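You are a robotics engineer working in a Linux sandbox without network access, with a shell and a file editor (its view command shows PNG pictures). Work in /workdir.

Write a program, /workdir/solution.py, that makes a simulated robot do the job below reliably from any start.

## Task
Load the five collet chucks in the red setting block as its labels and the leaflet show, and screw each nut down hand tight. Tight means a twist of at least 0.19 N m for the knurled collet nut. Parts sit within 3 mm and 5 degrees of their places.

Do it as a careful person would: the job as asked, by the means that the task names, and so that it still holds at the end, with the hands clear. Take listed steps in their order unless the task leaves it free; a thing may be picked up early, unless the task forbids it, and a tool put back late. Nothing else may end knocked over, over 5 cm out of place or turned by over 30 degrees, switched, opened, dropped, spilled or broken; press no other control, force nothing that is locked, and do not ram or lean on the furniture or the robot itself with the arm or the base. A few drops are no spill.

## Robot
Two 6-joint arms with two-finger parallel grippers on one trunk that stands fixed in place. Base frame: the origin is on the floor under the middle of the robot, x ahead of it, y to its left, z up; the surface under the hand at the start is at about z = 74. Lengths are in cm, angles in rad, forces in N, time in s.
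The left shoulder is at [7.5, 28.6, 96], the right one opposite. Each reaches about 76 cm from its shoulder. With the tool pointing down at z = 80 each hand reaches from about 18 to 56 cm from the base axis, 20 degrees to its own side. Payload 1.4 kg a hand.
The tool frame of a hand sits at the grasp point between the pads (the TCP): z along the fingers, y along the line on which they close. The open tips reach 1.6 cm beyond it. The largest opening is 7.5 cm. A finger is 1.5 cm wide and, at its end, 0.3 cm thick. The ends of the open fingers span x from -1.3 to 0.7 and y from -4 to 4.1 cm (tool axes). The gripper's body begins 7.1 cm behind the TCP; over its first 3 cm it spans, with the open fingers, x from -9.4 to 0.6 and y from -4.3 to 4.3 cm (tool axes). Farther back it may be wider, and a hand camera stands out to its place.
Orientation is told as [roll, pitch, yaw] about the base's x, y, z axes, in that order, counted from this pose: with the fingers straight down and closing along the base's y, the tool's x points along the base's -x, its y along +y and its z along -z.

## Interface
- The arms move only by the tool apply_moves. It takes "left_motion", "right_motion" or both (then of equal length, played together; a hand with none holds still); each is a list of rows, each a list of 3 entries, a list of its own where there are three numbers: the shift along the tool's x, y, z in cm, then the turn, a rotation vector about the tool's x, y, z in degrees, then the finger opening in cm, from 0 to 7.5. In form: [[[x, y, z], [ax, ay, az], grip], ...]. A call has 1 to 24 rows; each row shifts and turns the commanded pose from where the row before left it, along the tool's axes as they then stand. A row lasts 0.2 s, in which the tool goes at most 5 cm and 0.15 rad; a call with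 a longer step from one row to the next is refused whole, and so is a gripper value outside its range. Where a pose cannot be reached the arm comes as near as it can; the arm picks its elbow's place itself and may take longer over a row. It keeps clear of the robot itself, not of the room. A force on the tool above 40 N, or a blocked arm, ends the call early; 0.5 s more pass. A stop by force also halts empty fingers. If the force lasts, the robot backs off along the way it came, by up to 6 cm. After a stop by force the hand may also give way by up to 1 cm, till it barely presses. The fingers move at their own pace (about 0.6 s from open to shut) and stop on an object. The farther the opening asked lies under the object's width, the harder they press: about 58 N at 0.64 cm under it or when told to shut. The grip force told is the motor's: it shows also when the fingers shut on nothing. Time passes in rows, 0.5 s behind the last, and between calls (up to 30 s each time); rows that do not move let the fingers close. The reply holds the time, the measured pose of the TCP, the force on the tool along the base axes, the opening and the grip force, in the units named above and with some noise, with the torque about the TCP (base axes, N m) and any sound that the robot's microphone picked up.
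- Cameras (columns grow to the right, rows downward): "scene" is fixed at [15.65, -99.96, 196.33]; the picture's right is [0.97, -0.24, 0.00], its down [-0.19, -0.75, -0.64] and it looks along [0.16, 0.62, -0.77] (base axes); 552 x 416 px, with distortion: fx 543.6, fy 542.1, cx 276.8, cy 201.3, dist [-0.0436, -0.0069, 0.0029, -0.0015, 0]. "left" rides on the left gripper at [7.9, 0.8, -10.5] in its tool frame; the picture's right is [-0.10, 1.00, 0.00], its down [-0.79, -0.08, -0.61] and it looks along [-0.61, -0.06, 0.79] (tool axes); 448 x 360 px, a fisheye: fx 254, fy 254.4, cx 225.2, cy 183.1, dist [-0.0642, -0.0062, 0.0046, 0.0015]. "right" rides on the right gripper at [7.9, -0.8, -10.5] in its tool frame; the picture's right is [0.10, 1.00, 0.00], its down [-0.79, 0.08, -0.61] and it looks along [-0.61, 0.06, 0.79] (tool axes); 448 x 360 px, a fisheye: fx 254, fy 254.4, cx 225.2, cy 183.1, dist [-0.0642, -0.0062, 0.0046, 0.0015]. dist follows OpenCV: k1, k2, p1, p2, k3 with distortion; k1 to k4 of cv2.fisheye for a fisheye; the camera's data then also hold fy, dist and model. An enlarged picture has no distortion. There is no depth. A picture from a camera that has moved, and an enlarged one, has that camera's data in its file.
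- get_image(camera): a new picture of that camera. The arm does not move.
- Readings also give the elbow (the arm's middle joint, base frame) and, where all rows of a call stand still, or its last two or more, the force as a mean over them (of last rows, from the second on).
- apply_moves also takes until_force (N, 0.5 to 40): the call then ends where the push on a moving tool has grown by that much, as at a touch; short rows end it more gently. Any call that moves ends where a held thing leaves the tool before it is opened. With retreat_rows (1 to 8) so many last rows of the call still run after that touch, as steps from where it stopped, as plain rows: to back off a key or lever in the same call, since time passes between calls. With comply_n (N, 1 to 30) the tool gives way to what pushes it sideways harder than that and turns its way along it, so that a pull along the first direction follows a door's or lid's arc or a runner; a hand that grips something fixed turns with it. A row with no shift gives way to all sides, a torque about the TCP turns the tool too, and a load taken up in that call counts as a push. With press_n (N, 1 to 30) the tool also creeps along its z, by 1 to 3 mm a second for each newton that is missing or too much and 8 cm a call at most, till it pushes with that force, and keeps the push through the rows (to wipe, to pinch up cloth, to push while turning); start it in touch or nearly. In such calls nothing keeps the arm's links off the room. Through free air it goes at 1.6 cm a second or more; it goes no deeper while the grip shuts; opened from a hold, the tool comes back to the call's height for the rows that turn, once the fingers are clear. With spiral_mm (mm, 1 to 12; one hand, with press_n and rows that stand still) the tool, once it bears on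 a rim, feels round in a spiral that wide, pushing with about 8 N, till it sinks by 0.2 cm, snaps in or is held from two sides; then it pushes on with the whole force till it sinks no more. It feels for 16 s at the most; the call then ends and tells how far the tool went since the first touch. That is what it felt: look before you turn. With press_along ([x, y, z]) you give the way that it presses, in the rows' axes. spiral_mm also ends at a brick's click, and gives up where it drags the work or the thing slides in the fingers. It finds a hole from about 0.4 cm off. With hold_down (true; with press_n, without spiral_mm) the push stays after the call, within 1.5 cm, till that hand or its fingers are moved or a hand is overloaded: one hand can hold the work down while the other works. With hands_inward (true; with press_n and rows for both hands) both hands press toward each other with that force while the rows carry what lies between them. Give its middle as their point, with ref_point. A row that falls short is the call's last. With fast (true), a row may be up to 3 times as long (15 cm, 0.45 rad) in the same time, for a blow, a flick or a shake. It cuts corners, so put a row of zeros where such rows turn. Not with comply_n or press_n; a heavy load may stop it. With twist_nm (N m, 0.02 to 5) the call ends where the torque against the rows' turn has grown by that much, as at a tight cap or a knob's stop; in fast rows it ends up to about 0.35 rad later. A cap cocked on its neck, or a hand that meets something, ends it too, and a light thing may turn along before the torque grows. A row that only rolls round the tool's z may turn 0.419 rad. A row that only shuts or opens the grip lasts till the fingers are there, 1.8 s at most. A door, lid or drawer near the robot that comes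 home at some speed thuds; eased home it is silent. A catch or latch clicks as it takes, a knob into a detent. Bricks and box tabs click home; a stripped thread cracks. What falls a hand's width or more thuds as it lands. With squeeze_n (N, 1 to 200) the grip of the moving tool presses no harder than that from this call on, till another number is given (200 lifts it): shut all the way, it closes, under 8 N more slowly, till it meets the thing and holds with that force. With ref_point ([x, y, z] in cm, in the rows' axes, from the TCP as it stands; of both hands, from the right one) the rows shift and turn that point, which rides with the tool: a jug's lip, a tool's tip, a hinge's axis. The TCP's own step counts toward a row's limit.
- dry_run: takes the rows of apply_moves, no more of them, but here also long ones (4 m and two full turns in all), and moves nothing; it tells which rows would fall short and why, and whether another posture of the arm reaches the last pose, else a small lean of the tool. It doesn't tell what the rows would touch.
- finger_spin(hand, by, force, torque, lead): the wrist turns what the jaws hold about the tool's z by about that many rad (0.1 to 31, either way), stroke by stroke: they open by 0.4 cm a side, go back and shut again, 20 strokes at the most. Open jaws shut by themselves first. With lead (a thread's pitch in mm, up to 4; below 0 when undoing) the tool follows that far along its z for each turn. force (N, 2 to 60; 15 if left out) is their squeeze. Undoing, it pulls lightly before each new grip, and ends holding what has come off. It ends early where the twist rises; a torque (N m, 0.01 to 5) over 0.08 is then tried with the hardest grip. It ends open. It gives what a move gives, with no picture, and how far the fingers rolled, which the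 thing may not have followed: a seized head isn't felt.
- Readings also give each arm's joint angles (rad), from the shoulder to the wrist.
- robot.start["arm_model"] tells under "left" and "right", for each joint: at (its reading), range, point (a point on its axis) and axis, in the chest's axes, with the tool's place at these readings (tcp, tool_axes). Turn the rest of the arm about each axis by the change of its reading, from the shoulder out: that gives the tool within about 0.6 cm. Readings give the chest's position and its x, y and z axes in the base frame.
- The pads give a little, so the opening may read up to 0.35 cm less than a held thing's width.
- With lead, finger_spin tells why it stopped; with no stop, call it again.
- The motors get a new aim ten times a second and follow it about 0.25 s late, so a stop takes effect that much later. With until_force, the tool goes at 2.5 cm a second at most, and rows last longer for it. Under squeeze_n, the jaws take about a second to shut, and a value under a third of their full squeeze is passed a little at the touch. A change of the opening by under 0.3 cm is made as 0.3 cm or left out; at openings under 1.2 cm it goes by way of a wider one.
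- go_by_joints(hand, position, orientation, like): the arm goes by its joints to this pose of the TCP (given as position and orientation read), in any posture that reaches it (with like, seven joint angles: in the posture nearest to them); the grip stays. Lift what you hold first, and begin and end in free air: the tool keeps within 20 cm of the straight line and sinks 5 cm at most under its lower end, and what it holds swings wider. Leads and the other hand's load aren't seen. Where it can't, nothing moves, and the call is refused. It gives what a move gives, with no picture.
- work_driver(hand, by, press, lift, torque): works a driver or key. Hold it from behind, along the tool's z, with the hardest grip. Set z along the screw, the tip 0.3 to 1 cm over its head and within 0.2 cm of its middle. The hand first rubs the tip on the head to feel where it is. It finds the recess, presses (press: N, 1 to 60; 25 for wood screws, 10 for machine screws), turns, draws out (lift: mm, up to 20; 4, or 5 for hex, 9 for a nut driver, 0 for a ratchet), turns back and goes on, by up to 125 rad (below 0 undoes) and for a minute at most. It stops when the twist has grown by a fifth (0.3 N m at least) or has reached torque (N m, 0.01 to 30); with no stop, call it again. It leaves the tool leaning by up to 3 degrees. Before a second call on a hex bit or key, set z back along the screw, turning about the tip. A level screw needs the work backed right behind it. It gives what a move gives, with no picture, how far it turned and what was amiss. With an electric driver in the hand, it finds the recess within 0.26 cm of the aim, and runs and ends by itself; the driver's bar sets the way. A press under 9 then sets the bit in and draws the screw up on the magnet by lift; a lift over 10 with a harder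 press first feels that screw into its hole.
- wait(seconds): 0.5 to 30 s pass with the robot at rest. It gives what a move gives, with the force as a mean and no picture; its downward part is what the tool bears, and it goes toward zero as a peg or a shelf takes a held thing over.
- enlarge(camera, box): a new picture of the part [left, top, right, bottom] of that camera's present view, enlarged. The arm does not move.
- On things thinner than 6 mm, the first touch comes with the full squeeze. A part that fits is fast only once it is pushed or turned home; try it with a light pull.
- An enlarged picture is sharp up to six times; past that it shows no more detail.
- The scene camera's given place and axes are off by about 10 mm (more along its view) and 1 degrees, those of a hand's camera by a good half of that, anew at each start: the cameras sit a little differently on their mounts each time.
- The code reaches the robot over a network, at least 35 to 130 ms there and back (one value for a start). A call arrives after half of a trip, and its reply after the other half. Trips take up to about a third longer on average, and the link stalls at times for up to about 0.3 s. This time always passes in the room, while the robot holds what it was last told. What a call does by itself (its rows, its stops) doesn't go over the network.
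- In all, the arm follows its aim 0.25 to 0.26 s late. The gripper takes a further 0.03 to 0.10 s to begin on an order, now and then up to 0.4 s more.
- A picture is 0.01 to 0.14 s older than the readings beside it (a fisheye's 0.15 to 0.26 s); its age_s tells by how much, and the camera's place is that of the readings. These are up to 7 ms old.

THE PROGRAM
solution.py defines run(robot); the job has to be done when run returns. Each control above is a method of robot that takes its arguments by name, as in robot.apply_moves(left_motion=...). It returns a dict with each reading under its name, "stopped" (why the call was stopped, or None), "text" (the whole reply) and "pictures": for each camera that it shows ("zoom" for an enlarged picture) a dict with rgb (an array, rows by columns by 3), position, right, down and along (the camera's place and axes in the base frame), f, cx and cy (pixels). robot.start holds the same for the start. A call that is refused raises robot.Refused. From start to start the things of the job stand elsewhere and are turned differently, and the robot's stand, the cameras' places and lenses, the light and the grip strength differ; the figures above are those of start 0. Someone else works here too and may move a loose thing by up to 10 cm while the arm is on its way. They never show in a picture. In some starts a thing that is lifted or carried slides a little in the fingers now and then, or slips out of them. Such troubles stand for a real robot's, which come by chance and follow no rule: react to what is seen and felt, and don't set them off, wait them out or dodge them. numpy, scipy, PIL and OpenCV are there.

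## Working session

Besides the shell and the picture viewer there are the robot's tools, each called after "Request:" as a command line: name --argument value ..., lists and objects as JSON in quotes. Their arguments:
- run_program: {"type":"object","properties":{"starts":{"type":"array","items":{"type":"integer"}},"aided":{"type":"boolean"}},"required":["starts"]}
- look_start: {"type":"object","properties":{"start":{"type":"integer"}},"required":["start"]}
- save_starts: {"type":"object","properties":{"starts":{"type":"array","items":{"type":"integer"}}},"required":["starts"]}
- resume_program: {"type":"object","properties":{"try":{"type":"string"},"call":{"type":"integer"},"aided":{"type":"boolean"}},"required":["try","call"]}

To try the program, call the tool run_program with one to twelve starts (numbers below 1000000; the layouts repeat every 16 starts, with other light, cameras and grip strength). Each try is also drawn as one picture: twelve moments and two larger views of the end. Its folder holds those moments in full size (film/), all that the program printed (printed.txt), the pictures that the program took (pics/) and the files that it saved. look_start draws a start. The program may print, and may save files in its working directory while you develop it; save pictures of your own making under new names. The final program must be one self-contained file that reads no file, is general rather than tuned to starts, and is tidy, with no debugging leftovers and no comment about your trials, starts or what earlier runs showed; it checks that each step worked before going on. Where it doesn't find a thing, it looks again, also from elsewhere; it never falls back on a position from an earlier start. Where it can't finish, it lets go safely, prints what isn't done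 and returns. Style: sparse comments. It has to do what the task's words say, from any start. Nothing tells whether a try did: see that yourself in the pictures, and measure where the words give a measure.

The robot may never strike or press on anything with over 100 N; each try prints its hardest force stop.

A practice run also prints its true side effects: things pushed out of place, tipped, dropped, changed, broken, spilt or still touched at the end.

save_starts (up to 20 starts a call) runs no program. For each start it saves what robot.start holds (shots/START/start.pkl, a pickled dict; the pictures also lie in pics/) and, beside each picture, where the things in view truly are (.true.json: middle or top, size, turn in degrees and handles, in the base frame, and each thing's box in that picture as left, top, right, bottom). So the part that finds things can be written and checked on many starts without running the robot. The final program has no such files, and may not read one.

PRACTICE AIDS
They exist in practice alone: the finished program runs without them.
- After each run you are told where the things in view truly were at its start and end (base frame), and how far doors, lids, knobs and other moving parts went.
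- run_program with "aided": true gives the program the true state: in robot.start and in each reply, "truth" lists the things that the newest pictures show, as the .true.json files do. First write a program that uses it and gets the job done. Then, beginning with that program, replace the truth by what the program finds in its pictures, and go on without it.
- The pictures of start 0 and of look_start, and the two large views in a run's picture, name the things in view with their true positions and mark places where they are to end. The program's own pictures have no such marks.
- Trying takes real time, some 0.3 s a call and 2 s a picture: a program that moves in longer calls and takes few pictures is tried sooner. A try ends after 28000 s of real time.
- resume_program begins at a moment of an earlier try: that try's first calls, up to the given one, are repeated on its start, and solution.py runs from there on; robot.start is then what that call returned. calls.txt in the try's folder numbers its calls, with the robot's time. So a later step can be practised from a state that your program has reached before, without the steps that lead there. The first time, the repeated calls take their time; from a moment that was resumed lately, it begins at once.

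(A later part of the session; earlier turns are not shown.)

View /tmp/a.png

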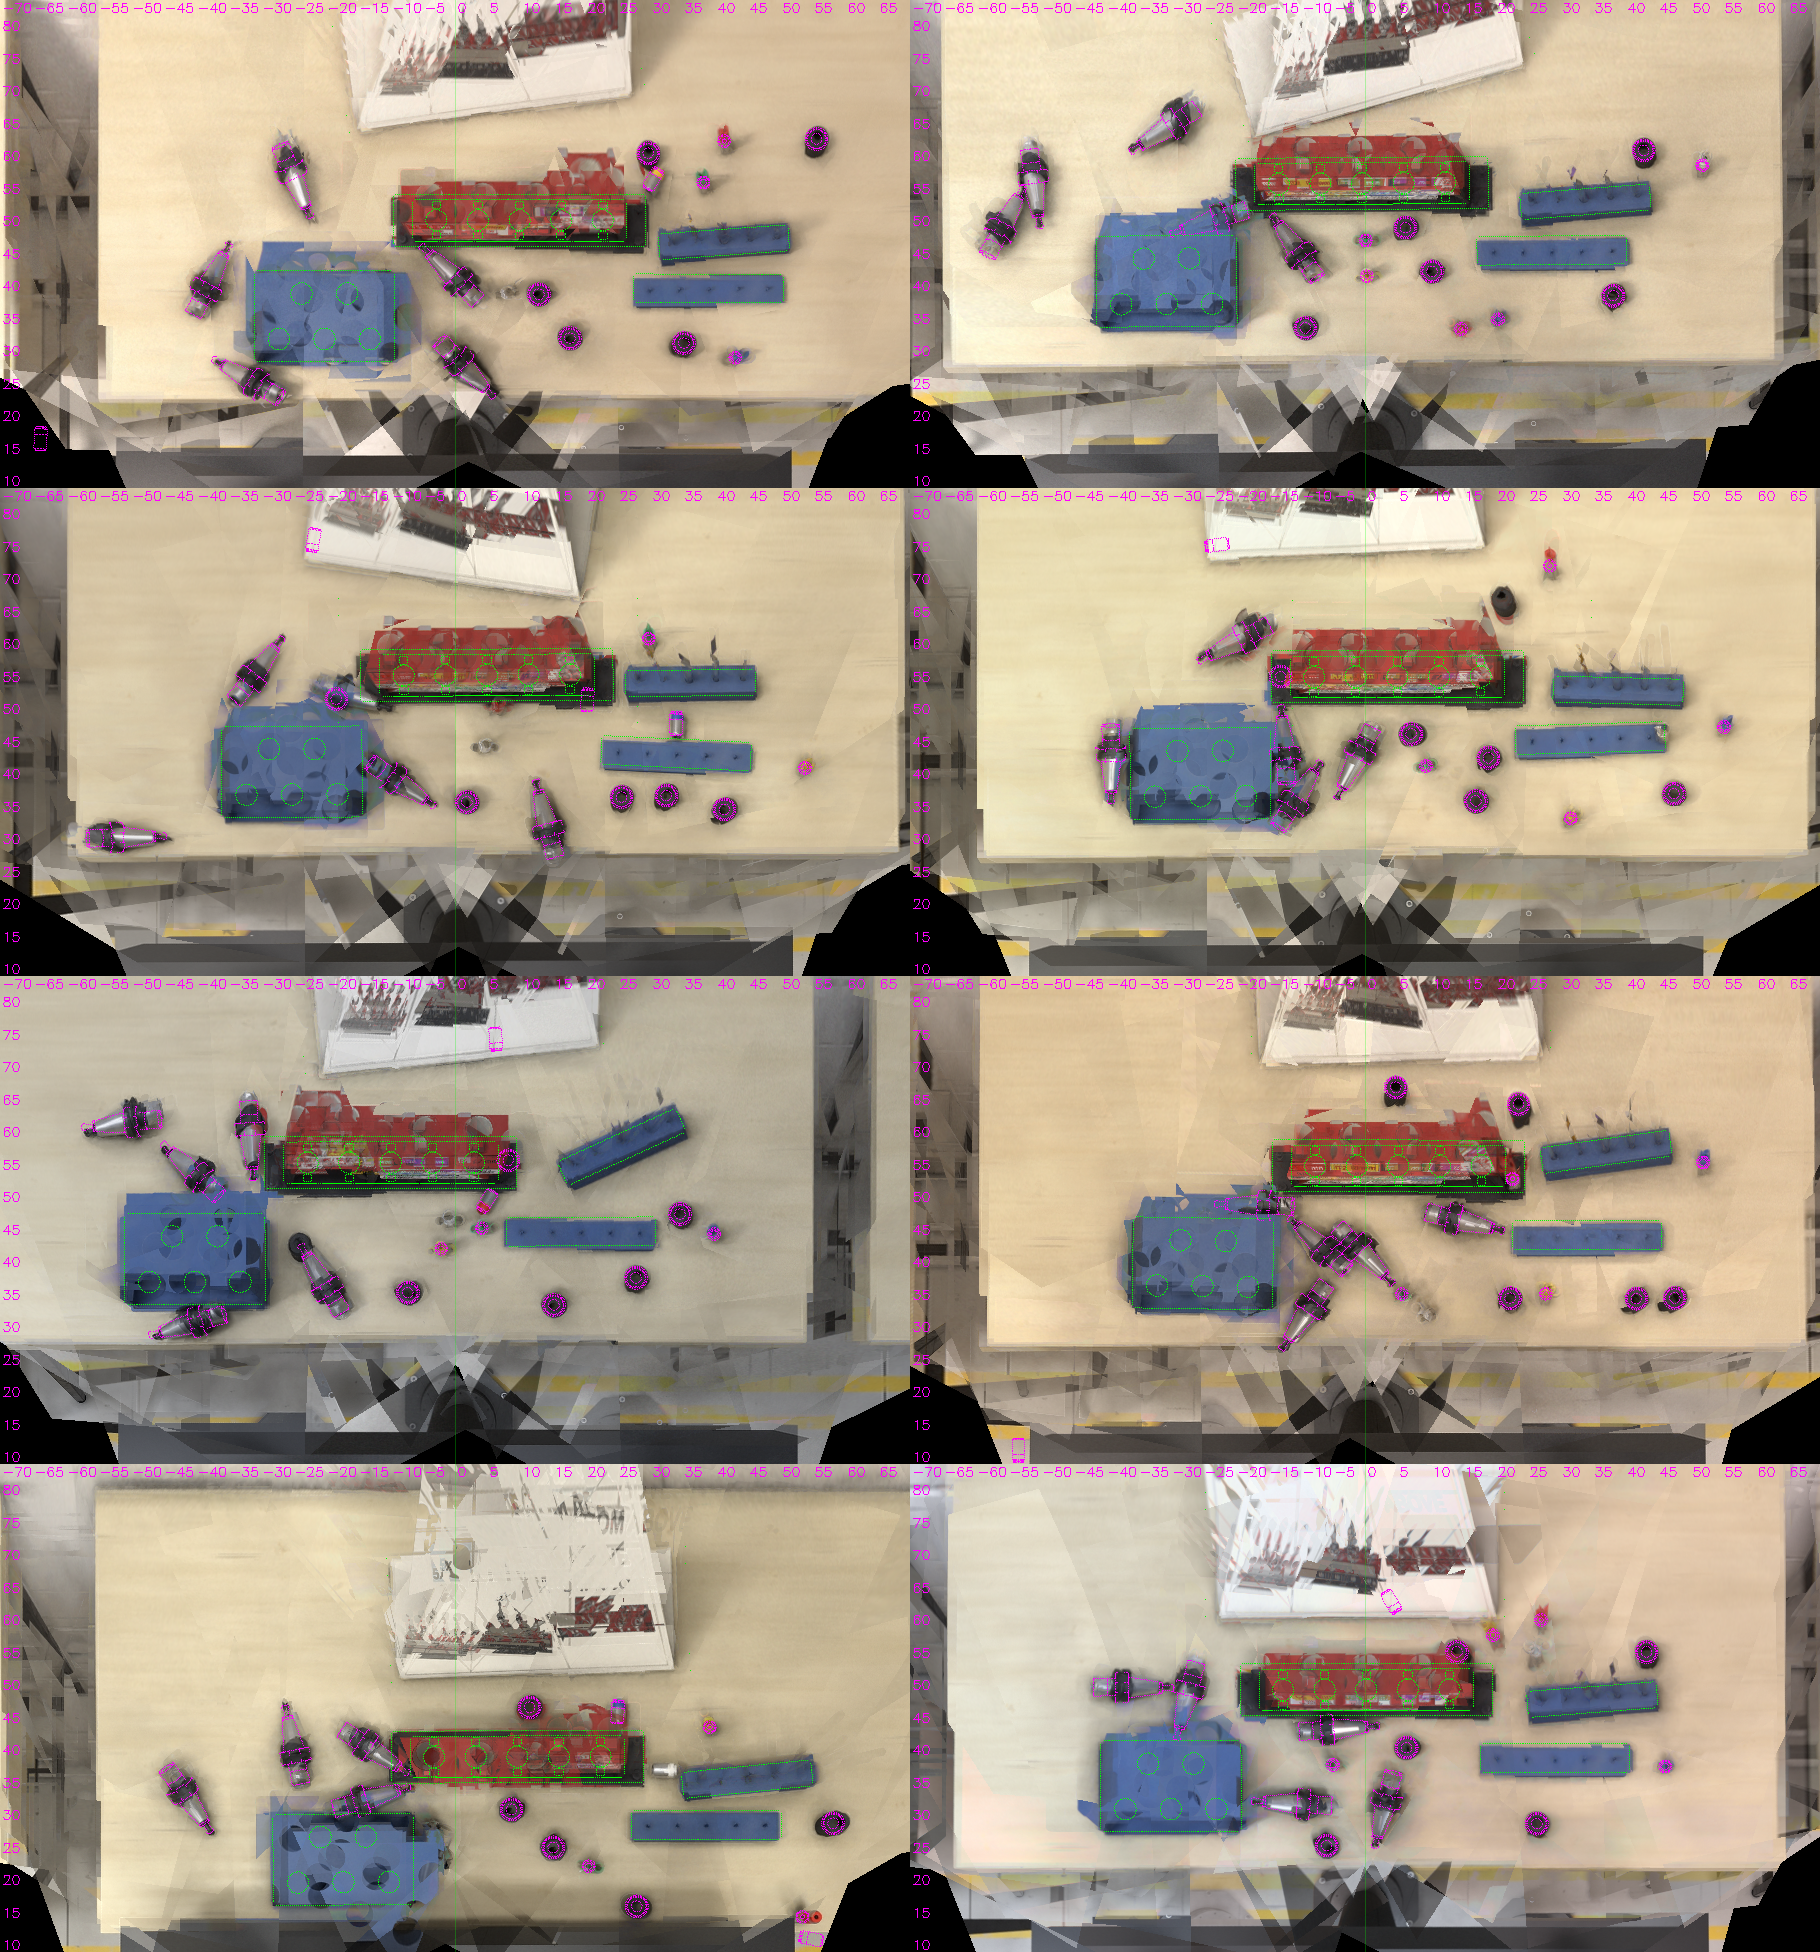

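```bash
cd /workdir; ls dev dev/src runs shots; wc -l dev/src/*
```

```text
dev:
__pycache__
build.py
fitk.py
fitk2.py
g1.py
g2.py
g3.py
g4.py
g5.py
kin0.py
linkfit.py
pick_survey.py
prep.py
sfm.py
sol.py
src
t_cal.py
t_find.py
util.py
x_data.py
x_geo.py

dev/src:
00_head.py
10_arm.py
20_view.py
22_shape.py
24_parts.py
30_calib.py
35_fit.py
40_find.py
50_body.py
60_survey.py

runs:
002_start0
003_start0
004_start0
004_start1
004_start2
004_start3
005_start0
005_start1
005_start11
005_start13
005_start2
005_start3
005_start4
005_start5
005_start6
005_start7
005_start8
005_start9
006_start0
006_start1

shots:
0
1
10
11
12
13
14
15
2
3
4
5
6
7
8
9
  104 dev/src/00_head.py
  106 dev/src/10_arm.py
   57 dev/src/20_view.py
  133 dev/src/22_shape.py
   54 dev/src/24_parts.py
  195 dev/src/30_calib.py
  114 dev/src/35_fit.py
  283 dev/src/40_find.py
   93 dev/src/50_body.py
   17 dev/src/60_survey.py
 1156 total
```

```bash
cd /workdir/dev; cat src/00_head.py src/10_arm.py src/20_view.py
```

```text
"""Loads five collet chucks in the setting block: chucks, collets, cutters, then nuts. Units: cm, rad, N."""
import itertools
from dataclasses import dataclass, field

import cv2
import numpy as np
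import scipy.sparse as sparse
from scipy import ndimage
from scipy.spatial.transform import Rotation

cv2.setNumThreads(1)
X, Y, Z = np.eye(3)
DOWN = np.diag([-1.0, 1.0, -1.0])


class Trouble(Exception):
    """A step did not work out."""


# ---------------------------------------------------------------- geometry

def unit(v):
    v = np.asarray(v, float)
    return v / (np.linalg.norm(v, axis=-1, keepdims=True) + 1e-12)


def norm(v):
    return np.linalg.norm(v, axis=-1)


def skew(v):
    v = np.asarray(v, float)
    k = np.zeros(v.shape[:-1] + (3, 3))
    k[..., 0, 1], k[..., 0, 2], k[..., 1, 2] = -v[..., 2], v[..., 1], -v[..., 0]
    return k - np.swapaxes(k, -1, -2)


def turn(v):
    v = np.asarray(v, float)
    a = norm(v)[..., None, None]
    k = skew(unit(v))
    return np.eye(3) + np.sin(a) * k + (1 - np.cos(a)) * (k @ k)


def about(axis, angle):
    return turn(np.multiply.outer(angle, axis))


def turn_vector(rot):
    return Rotation.from_matrix(rot).as_rotvec()


def turn_between(a, b):
    c = np.cross(a, b)
    return turn(unit(c) * np.arctan2(norm(c), np.dot(a, b)))


def frame(rot=np.eye(3), pos=(0, 0, 0)):
    rot, pos = np.asarray(rot, float), np.asarray(pos, float)
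    m = np.zeros(np.broadcast_shapes(rot.shape[:-2], pos.shape[:-1]) + (4, 4))
    m[..., :3, :3], m[..., :3, 3], m[..., 3, 3] = rot, pos, 1
    return m


def inverse(m):
    rot = np.swapaxes(m[..., :3, :3], -1, -2)
    return frame(rot, -(rot @ m[..., :3, 3:])[..., 0])


def carry(m, points):
    return np.asarray(points, float) @ np.swapaxes(m[..., :3, :3], -1, -2) + m[..., None, :3, 3]


def shifted(m, by):
    return frame(m[..., :3, :3], m[..., :3, 3] + by)


def swung(m, rot, centre):
    return frame(rot, centre - rot @ centre) @ m


def nudge(v):
    return frame(turn(v[3:]), v[:3])


def gap(a, b):
    off = inverse(a) @ b
    return np.r_[off[:3, 3], turn_vector(off[:3, :3])]


def blend(a, b, steps):
    t = np.linspace(0, 1, steps + 1)[1:, None]
    rot = a[:3, :3] @ turn(t * turn_vector(a[:3, :3].T @ b[:3, :3]))
    return frame(rot, a[:3, 3] + t * (b[:3, 3] - a[:3, 3]))


def wrap(angle, period=2 * np.pi):
    return (angle + period / 2) % period - period / 2


def heading(v):
    return np.arctan2(v[..., 1], v[..., 0])


# ---------------------------------------------------------------- arm model

UPPER, FORE, WRIST, BEND = 26.4, 25.214, 7.407, 0.2405
TIP = np.array([4.4, 0.0, 16.62])
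LOW = np.array([-2.5, -1.53, BEND + 0.2, -1.535, -1.535, -2.059])
HIGH = np.array([2.5, 2.05, 3.05, 1.535, 1.535, 2.059])
PLAY = np.radians([0.125, 0, 0, 0, 0.055, 0.027])
SAG = np.radians([0, 0.053, 0.045, 0.62, 1.15, 0])
LEAN = nudge(np.array([0, 0, 0.2, 0, -0.013, 0]))
MASSES = (1.25, 0.85, 0.45, 0.35, 0.5)


class Arm:
    """Kinematics of one arm, and what has been learnt about the errors of its readings."""

    def __init__(self, name, start):
        self.name, self.side = name, 1 if name == "left" else -1
        self.given_root = frame(pos=(6.0, 30.0 * self.side, 96.0))
        self.root = self.given_root @ LEAN
        self.offsets, self.play, self.sag = np.zeros(6), np.zeros(6), SAG.copy()
        self.read = self.pose_in(start)
        self.given_mount = inverse(self.read) @ camera_pose(start["pictures"][name])
        self.mount = self.given_mount.copy()
        self.joints = self.joints_read(self.read)
        self.width, self.grip = start[name + "_width"], 7.5
        self.load = None

    def pose_in(self, reply):
        rot = Rotation.from_euler("xyz", reply[self.name + "_orientation"]).as_matrix()
        return frame(rot @ DOWN, reply[self.name + "_position"])

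    def chain(self, q):
        """Points on the six joints, their axes and the tool's pose."""
        q0, q1, q2, q3, q4, q5 = np.moveaxis(q, -1, 0)
        yaw = self.root[:3, :3] @ about(Z, q0)
        out, side, up = np.moveaxis(yaw, -1, 0)

        def link(pitch):
            return np.sin(pitch)[..., None] * out + np.cos(pitch)[..., None] * up

        p1 = self.root[:3, 3] + 2 * out
        p2 = p1 + UPPER * link(q1)
        p3 = p2 + FORE * link(q1 + q2 - BEND)
        p4 = p3 + WRIST * link(q1 + q2 + q3)
        wrist = yaw @ about(Y, q1 + q2 + q3)
        rot = wrist @ about(X, -q4) @ about(Z, q5)
        points = np.stack([p1 - 2 * out, p1, p2, p3, p4, p4], -2)
        axes = np.stack([up, side, side, side, -wrist[..., 0], rot[..., 2]], -2)
        return points, axes, frame(rot, p4 + rot @ TIP)

    def forward(self, q):
        return self.chain(q)[2]

    def inverse(self, pose):
        """Joint angles for a pose, and their least distance from a limit (below 0: out of reach)."""
        pose = inverse(self.root) @ pose
        rot = pose[..., :3, :3]
        w = pose[..., :3, 3] - rot @ TIP
        q0 = heading(w)
        m = about(Z, -q0) @ rot
        q4 = np.arcsin(np.clip(m[..., 1, 2], -1, 1))
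        pitch = np.arctan2(m[..., 0, 2], m[..., 2, 2]) % (2 * np.pi)
        r = norm(w[..., :2]) - 2 - WRIST * np.sin(pitch)
        z = w[..., 2] - WRIST * np.cos(pitch)
        c = (r * r + z * z - UPPER ** 2 - FORE ** 2) / (2 * UPPER * FORE)
        elbow = np.arccos(np.clip(c, -1, 1))
        q1 = np.arctan2(r, z) - np.arctan2(FORE * np.sin(elbow), UPPER + FORE * np.cos(elbow))
        q = np.stack([q0, q1, elbow + BEND, pitch - q1 - elbow - BEND, q4, np.arctan2(m[..., 1, 0], m[..., 1, 1])], -1)
        return q, self.room(q)

    def joints_read(self, pose):
        return self.inverse(self.root @ inverse(self.given_root) @ pose)[0]

    def room(self, q):
        q = q - self.offsets
        return np.minimum(q - LOW, HIGH - q).min(-1)

    def torques(self, q):
        p, axes, tool = self.chain(q)
        centres = [(p[..., k, :] + p[..., k + 1, :]) / 2 for k in (1, 2, 3)]
        centres += [p[..., 4, :] + d * tool[..., :3, 2] for d in (3, 8)]
        total = np.zeros(np.shape(q))
        for k, (centre, mass) in enumerate(zip(centres, MASSES)):
            moment = (np.cross(centre[..., None, :] - p, -0.0981 * mass * Z) * axes).sum(-1)
            total[..., :k + 2] += moment[..., :k + 2]
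        return total

    def bias(self, q):
        return self.offsets + self.sag * self.torques(q)

    def follow(self, q):
        self.play = np.clip(self.play - (q - self.joints), -PLAY, PLAY)
        self.joints = q

    def true_joints(self, q=None, play=None):
        q, play = (self.joints, self.play) if q is None else (q, play)
        return q + self.bias(q) + play

    @property
    def tool(self):
        return self.forward(self.true_joints())

    def camera(self, q=None, play=None):
        return self.forward(self.true_joints(q, play)) @ self.mount


# ---------------------------------------------------------------- pictures

def camera_pose(picture):
    u, _, vt = np.linalg.svd(np.array([picture["right"], picture["down"], picture["along"]], float).T)
    return frame(u @ vt, picture["position"])


class View:
    """An enlarged picture of a hand's camera, with the best known pose of that camera."""

    def __init__(self, picture, arm):
        self.rgb, self.f = np.ascontiguousarray(picture["rgb"]), float(picture["f"])
        self.centre = np.array([picture["cx"], picture["cy"]], float) - 0.5
        self.size = np.array(self.rgb.shape[1::-1])
        self.arm, self.width = arm, arm.width
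        self.joints = arm.joints_read(camera_pose(picture) @ inverse(arm.given_mount))
        self.play = arm.play.copy()
        self.pose = arm.camera(self.joints, self.play)
        self.fingers = []

    @property
    def eye(self):
        return self.pose[:3, 3]

    @property
    def tool(self):
        return self.pose @ inverse(self.arm.mount)

    def project(self, points):
        c = (points - self.eye) @ self.pose[:3, :3]
        return c[..., :2] / np.maximum(c[..., 2:], 0.5) * self.f + self.centre

    def inside(self, uv, border=2):
        return ((uv >= border) & (uv <= self.size - 1 - border)).all(-1)

    def own_rays(self, uv):
        d = (np.asarray(uv, float) - self.centre) / self.f
        return unit(np.concatenate([d, np.ones(d.shape[:-1] + (1,))], -1))

    def rays(self, uv):
        return self.own_rays(uv) @ self.pose[:3, :3].T


def sample(image, uv):
    flat = np.ascontiguousarray(uv, np.float32).reshape(-1, 2)
    rows = np.resize(flat, (len(flat) // 1024 + 1, 1024, 2))
    out = cv2.remap(image, rows, None, cv2.INTER_LINEAR, borderMode=cv2.BORDER_REPLICATE)
    return out.reshape(-1, *image.shape[2:])[:len(flat)].reshape(uv.shape[:-1] + image.shape[2:])


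def fisheye_pixels(lens, rays):
    r = norm(rays[..., :2]) + 1e-9
    a = np.arctan2(r, rays[..., 2])
    bent = a * (1 + sum(k * a ** (2 * i + 2) for i, k in enumerate(lens["dist"])))
    return rays[..., :2] * (bent / r)[..., None] * [lens["f"], lens["fy"]] + [lens["cx"], lens["cy"]]
```

```bash
cd /workdir/dev; cat src/22_shape.py src/24_parts.py
```

```text
# ---------------------------------------------------------------- shapes

def box_distance(p, box):
    d = abs(p - box[:3]) - box[3:]
    return norm(np.maximum(d, 0)) + np.minimum(d.max(-1), 0)


def span(x, y, z):
    ends = np.array([(-a, a) if np.isscalar(a) else a for a in (x, y, z)], float)
    return np.r_[ends.mean(1), np.ptp(ends, axis=1) / 2]


def loop(corners):
    return list(zip(corners, corners[1:] + corners[:1]))


def rectangle(x, y, z, middle=(0, 0), trim=0.0):
    sides = np.array(loop([(middle[0] + i * x, middle[1] + j * y, z) for i, j in ((1, 1), (-1, 1), (-1, -1), (1, -1))]))
    inward = trim * unit(sides[:, 1] - sides[:, 0])
    return list(sides + np.stack([inward, -inward], 1))


class Shape:
    """A solid made of an outline of (z, r) turned about z, and boxes; rims (z, r, x, y) and lines show as edges."""
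    CELL, PAD = 0.04, 4.0

    def __init__(self, outline=(), boxes=(), cuts=(), rims=(), lines=(), flanks=None):
        self.outline, self.boxes, self.cuts = np.array(outline, float).reshape(-1, 2), list(boxes), list(cuts)
        self.rims = np.array([(tuple(rim) + (0, 0))[:4] for rim in rims], float).reshape(-1, 4)
        self.lines = np.array(lines, float).reshape(-1, 2, 3)
        pairs = np.stack([self.outline[:-1], self.outline[1:]], 1)
        self.flanks = pairs[pairs[:, 1, 0] - pairs[:, 0, 0] > 0.3] if flanks is None else np.array(flanks, float)
        hull = list(self.boxes)
        if len(self.outline):
            self.length, self.radius = self.outline.max(0)
            hull.append(span(self.radius, self.radius, (0, self.length)))
            cells = np.zeros((int((self.radius + self.PAD) / self.CELL), int((self.length + 2 * self.PAD) / self.CELL)), np.uint8)
            corners = np.vstack([self.outline, self.outline[[-1, 0]] * [1, 0]]) + [self.PAD, 0]
            cv2.fillPoly(cells, [np.int32(np.round(corners / self.CELL))], 1)
            self.table = self.CELL * (ndimage.distance_transform_edt(1 - cells) - ndimage.distance_transform_edt(cells) + cells)
        hull = np.array(hull)
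        self.hull = span(*np.stack([(hull[:, :3] - hull[:, 3:]).min(0), (hull[:, :3] + hull[:, 3:]).max(0)], 1))

    def distance(self, p):
        d = [box_distance(p, box) for box in self.boxes]
        if len(self.outline):
            at = np.stack([norm(p[..., :2]), p[..., 2] + self.PAD], -1) / self.CELL
            cell = np.clip(np.rint(at), 0, np.array(self.table.shape) - 1).astype(int)
            d.append(self.table[cell[..., 0], cell[..., 1]] + self.CELL * np.maximum(norm(at - cell) - 1, 0))
        d = np.min(d, axis=0)
        for cut in self.cuts:
            d = np.maximum(d, -box_distance(p, cut))
        return d

    def edges(self, eye, spacing):
        """Points on the edges that an eye at this place sees, and the edges' directions there."""
        lines, points, ways = list(self.lines), [], []
        for (z0, r0), (z1, r1) in self.flanks:
            cosine = (r0 + (r1 - r0) / (z1 - z0) * (eye[2] - z0)) / (norm(eye[:2]) + 1e-9)
            for side in (-1, 1) if abs(cosine) < 0.8 else ():
                out = about(Z, heading(eye) + side * np.arccos(cosine))[:, 0]
                lines.append((r0 * out + z0 * Z, r1 * out + z1 * Z))
        for a, b in lines:
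            count = int(norm(b - a) / spacing) + 1
            points.append(a + (np.arange(count)[:, None] + 0.5) / count * (b - a))
            ways.append(np.tile(unit(b - a), (count, 1)))
        for z, r, x, y in self.rims:
            rot = about(Z, np.linspace(0, 2 * np.pi, int(2 * np.pi * r / spacing) + 4, endpoint=False))
            points.append(rot[..., 0] * r + [x, y, z])
            ways.append(rot[..., 1])
        points, ways = np.vstack(points), np.vstack(ways)
        sight = unit(eye - points)
        steps = np.array([0.0, 0.12, 0.25, 0.45, 0.7, 1.1, 1.6, 2.3, 3.2, 4.5, 6.0])
        depth = self.distance(points[:, None] + steps[:, None] * sight[:, None])
        seen = (depth[:, 0] < 0.12) & (depth[:, 1:].min(1) > np.minimum(depth[:, 0], 0) - 0.03)
        seen &= norm(np.cross(ways, sight)) > 0.3
        return points[seen], ways[seen]


@dataclass(eq=False)
class Thing:
    kind: str
    shape: Shape
    pose: np.ndarray
    size: int = 0
    rating: float = 0.0

    @property
    def axis(self):
        return self.pose[:3, 2]

    @property
    def middle(self):
        return self.point(*self.shape.hull[:3])

    @property
    def corners(self):
        hull = self.shape.hull
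        return carry(self.pose, hull[:3] + hull[3:] * np.array(list(itertools.product((-1, 1), repeat=3))))

    def point(self, x, y, z):
        return self.pose[:3, :3] @ [x, y, z] + self.pose[:3, 3]

    def at(self, pose):
        return Thing(self.kind, self.shape, pose, self.size)

    def distance(self, points):
        return self.shape.distance((points - self.pose[:3, 3]) @ self.pose[:3, :3])

    def edges(self, eye, spacing):
        points, ways = self.shape.edges((eye - self.pose[:3, 3]) @ self.pose[:3, :3], spacing)
        return carry(self.pose, points), ways @ self.pose[:3, :3].T


def hidden(points, eye, blockers):
    """Which points an eye cannot see for the things in between."""
    out = np.zeros(len(points), bool)
    for thing in blockers:
        start, end = carry(inverse(thing.pose), points), carry(inverse(thing.pose), [eye])
        hull, run = thing.shape.hull, end - start + 1e-9
        cross = (np.stack([hull[:3] - hull[3:], hull[:3] + hull[3:]])[:, None] - start) / run
        near, far = np.maximum(cross.min(0).max(1), 0.15 / norm(run)), np.minimum(cross.max(0).min(1), 1)
        todo = np.nonzero(~out & (near < far))[0]
        for _ in range(14):
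            if not len(todo):
                break
            room = thing.shape.distance(start[todo] + near[todo, None] * run[todo])
            out[todo[room < 0.02]] = True
            near[todo] += np.maximum(room, 0.12) / norm(run[todo])
            todo = todo[(room >= 0.02) & (near[todo] < far[todo])]
    return out


# ---------------------------------------------------------------- the things of the job

BENCH = 74.0
SIZES = (6, 8, 9, 10, 12)
COLOURS = {6: "red", 8: "yellow", 9: "green", 10: "blue", 12: "white"}
SIGNS = list(itertools.product((-1, 1), repeat=2))

SLOTS = [((s * 2.15, t * 0.8, a), (s * 2.15, t * 0.8, b)) for s, t in SIGNS for a, b in ((7.15, 7.85), (8.65, 9.0))]
SLOTS += [((s * 1.63, t * 0.8, z), (s * 2.15, t * 0.8, z)) for s, t in SIGNS for z in (7.1, 9.1)]
SLOTS += [((s * 1.63, -0.8, 9.1), (s * 1.63, 0.8, 9.1)) for s in (-1, 1)]
CHUCK = Shape(
    [(0, 0.3), (0.2, 0.55), (0.55, 0.55), (0.7, 0.35), (1.85, 0.35), (1.85, 0.82), (2.25, 0.82), (2.25, 0.89), (7.1, 1.6),
     (7.1, 2.3), (7.9, 2.3), (8.13, 1.9), (8.4, 1.9), (8.62, 2.3), (9.1, 2.3), (9.1, 1.33), (11.3, 1.33), (11.3, 1.38),
     (12.4, 1.38), (12.53, 1.25), (12.53, 1.1), (12.42, 1.0), (9.8, 1.0)],
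    cuts=[span(x, 0.8, (7, 9.2)) for x in ((1.63, 3), (-3, -1.63))], lines=SLOTS,
    rims=[(0.1, 0.45), (1.85, 0.82), (2.25, 0.89), (7.1, 1.6), (7.12, 2.3), (9.04, 2.3), (10.3, 1.33), (12.42, 1.0), (12.42, 1.38)])
NUT = Shape([(0, 1.75), (1.98, 1.75), (2.22, 1.54), (2.22, 0.82), (1.85, 0.82), (1.85, 1.42), (0, 1.42), (0, 1.75)],
            rims=[(0.05, 1.75), (0, 1.42), (1.98, 1.75), (2.22, 1.54), (2.22, 0.82)])


def collet_shape(bore):
    return Shape([(0, 0.8), (0.2, 0.975), (3.35, 0.975), (3.35, 0.77), (3.66, 0.77), (3.66, bore + 0.08), (3.57, bore), (0, bore), (0, 0.8)],
                 rims=[(0, bore), (0, 0.8), (0.2, 0.975), (2.41, 0.975), (3.27, 0.975), (3.35, 0.77), (3.65, 0.77), (3.57, bore)])


def cutter_shape(radius, shank, length, point):
    return Shape([(0, radius - 0.06), (0.06, radius), (shank, radius), (length - point, radius), (length, 0.01)],
                 rims=[(0.04, radius), (shank, radius), (length - point / 2, radius * (0.5 if point else 0.85))],
                 flanks=[((0.1, radius), (shank, radius)), ((shank, radius * 0.93), (length - point, radius * 0.93))])


COLLETS = {size: collet_shape(size / 20 + 0.025) for size in SIZES}
CUTTERS = {6: cutter_shape(0.3, 4.1, 9.3, 0.2), 8: cutter_shape(0.4, 4.4, 7.2, 0), 9: cutter_shape(0.45, 6.5, 10.5, 0),
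           10: cutter_shape(0.5, 5.0, 8.0, 0.5), 12: cutter_shape(0.6, 4.7, 8.3, 0)}

POCKETS = [(0, y) for y in (12.8, 6.4, 0, -6.4, -12.8)]
KEYS = [(s * 2.35, y) for _, y in POCKETS for s in (-1, 1)]
BLOCK = Shape(
    boxes=[span(3.2, 16.5, (3.65, 7.65)), span(2.9, 16.4, (0.8, 3.65)), span(4, 19.4, (0, 0.8))]
    + [span(0.6, 0.75, (7.65, 8.5)) + [x, y, 0, 0, 0, 0] for x, y in KEYS]
    + [span(0.6, 0.6, (0.8, 1.4)) + [s * 2.4, t * 18.2, 0, 0, 0, 0] for s, t in SIGNS],
    rims=[(7.65, 1.62, x, y) for x, y in POCKETS],
    lines=rectangle(3.2, 16.5, 7.62, trim=0.4) + rectangle(4, 19.4, 0.8, trim=0.2) + [((-3.2, -16, 7.4), (-3.2, 16, 7.4))]
    + [line for key in KEYS for line in rectangle(0.6, 0.65, 8.5, key, 0.1)])
RACK_HOLES = [(-3.5, -7), (-3.5, 0), (-3.5, 7), (3.5, -3.5), (3.5, 3.5)]
RACK = Shape(boxes=[span(7, 10.8, (0, 7.8))], rims=[(7.8, 1.65, x, y) for x, y in RACK_HOLES], lines=rectangle(7, 10.8, 7.8, trim=0.4))
STAND_HOLES = [(0, y) for y in (8, 4, 0, -4, -8)]
STAND = Shape(boxes=[span(2, 10, (0, 2.6))], lines=rectangle(2, 10, 2.6, trim=0.4) + rectangle(2, 10, 0.1, trim=0.4))
PEGS = [(0, y) for y in (9.2, 4.6, 0, -4.6, -9.2)]
STRIP = Shape(boxes=[span(2.2, 11.5, (0, 0.8))] + [span(0.2, 0.2, (0.8, 2.1)) + [x, y, 0, 0, 0, 0] for x, y in PEGS],
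              lines=rectangle(2.2, 11.5, 0.8, trim=0.3))
LEAFLET = Shape(boxes=[span((0, 3), 23, (-1, 32))])
```

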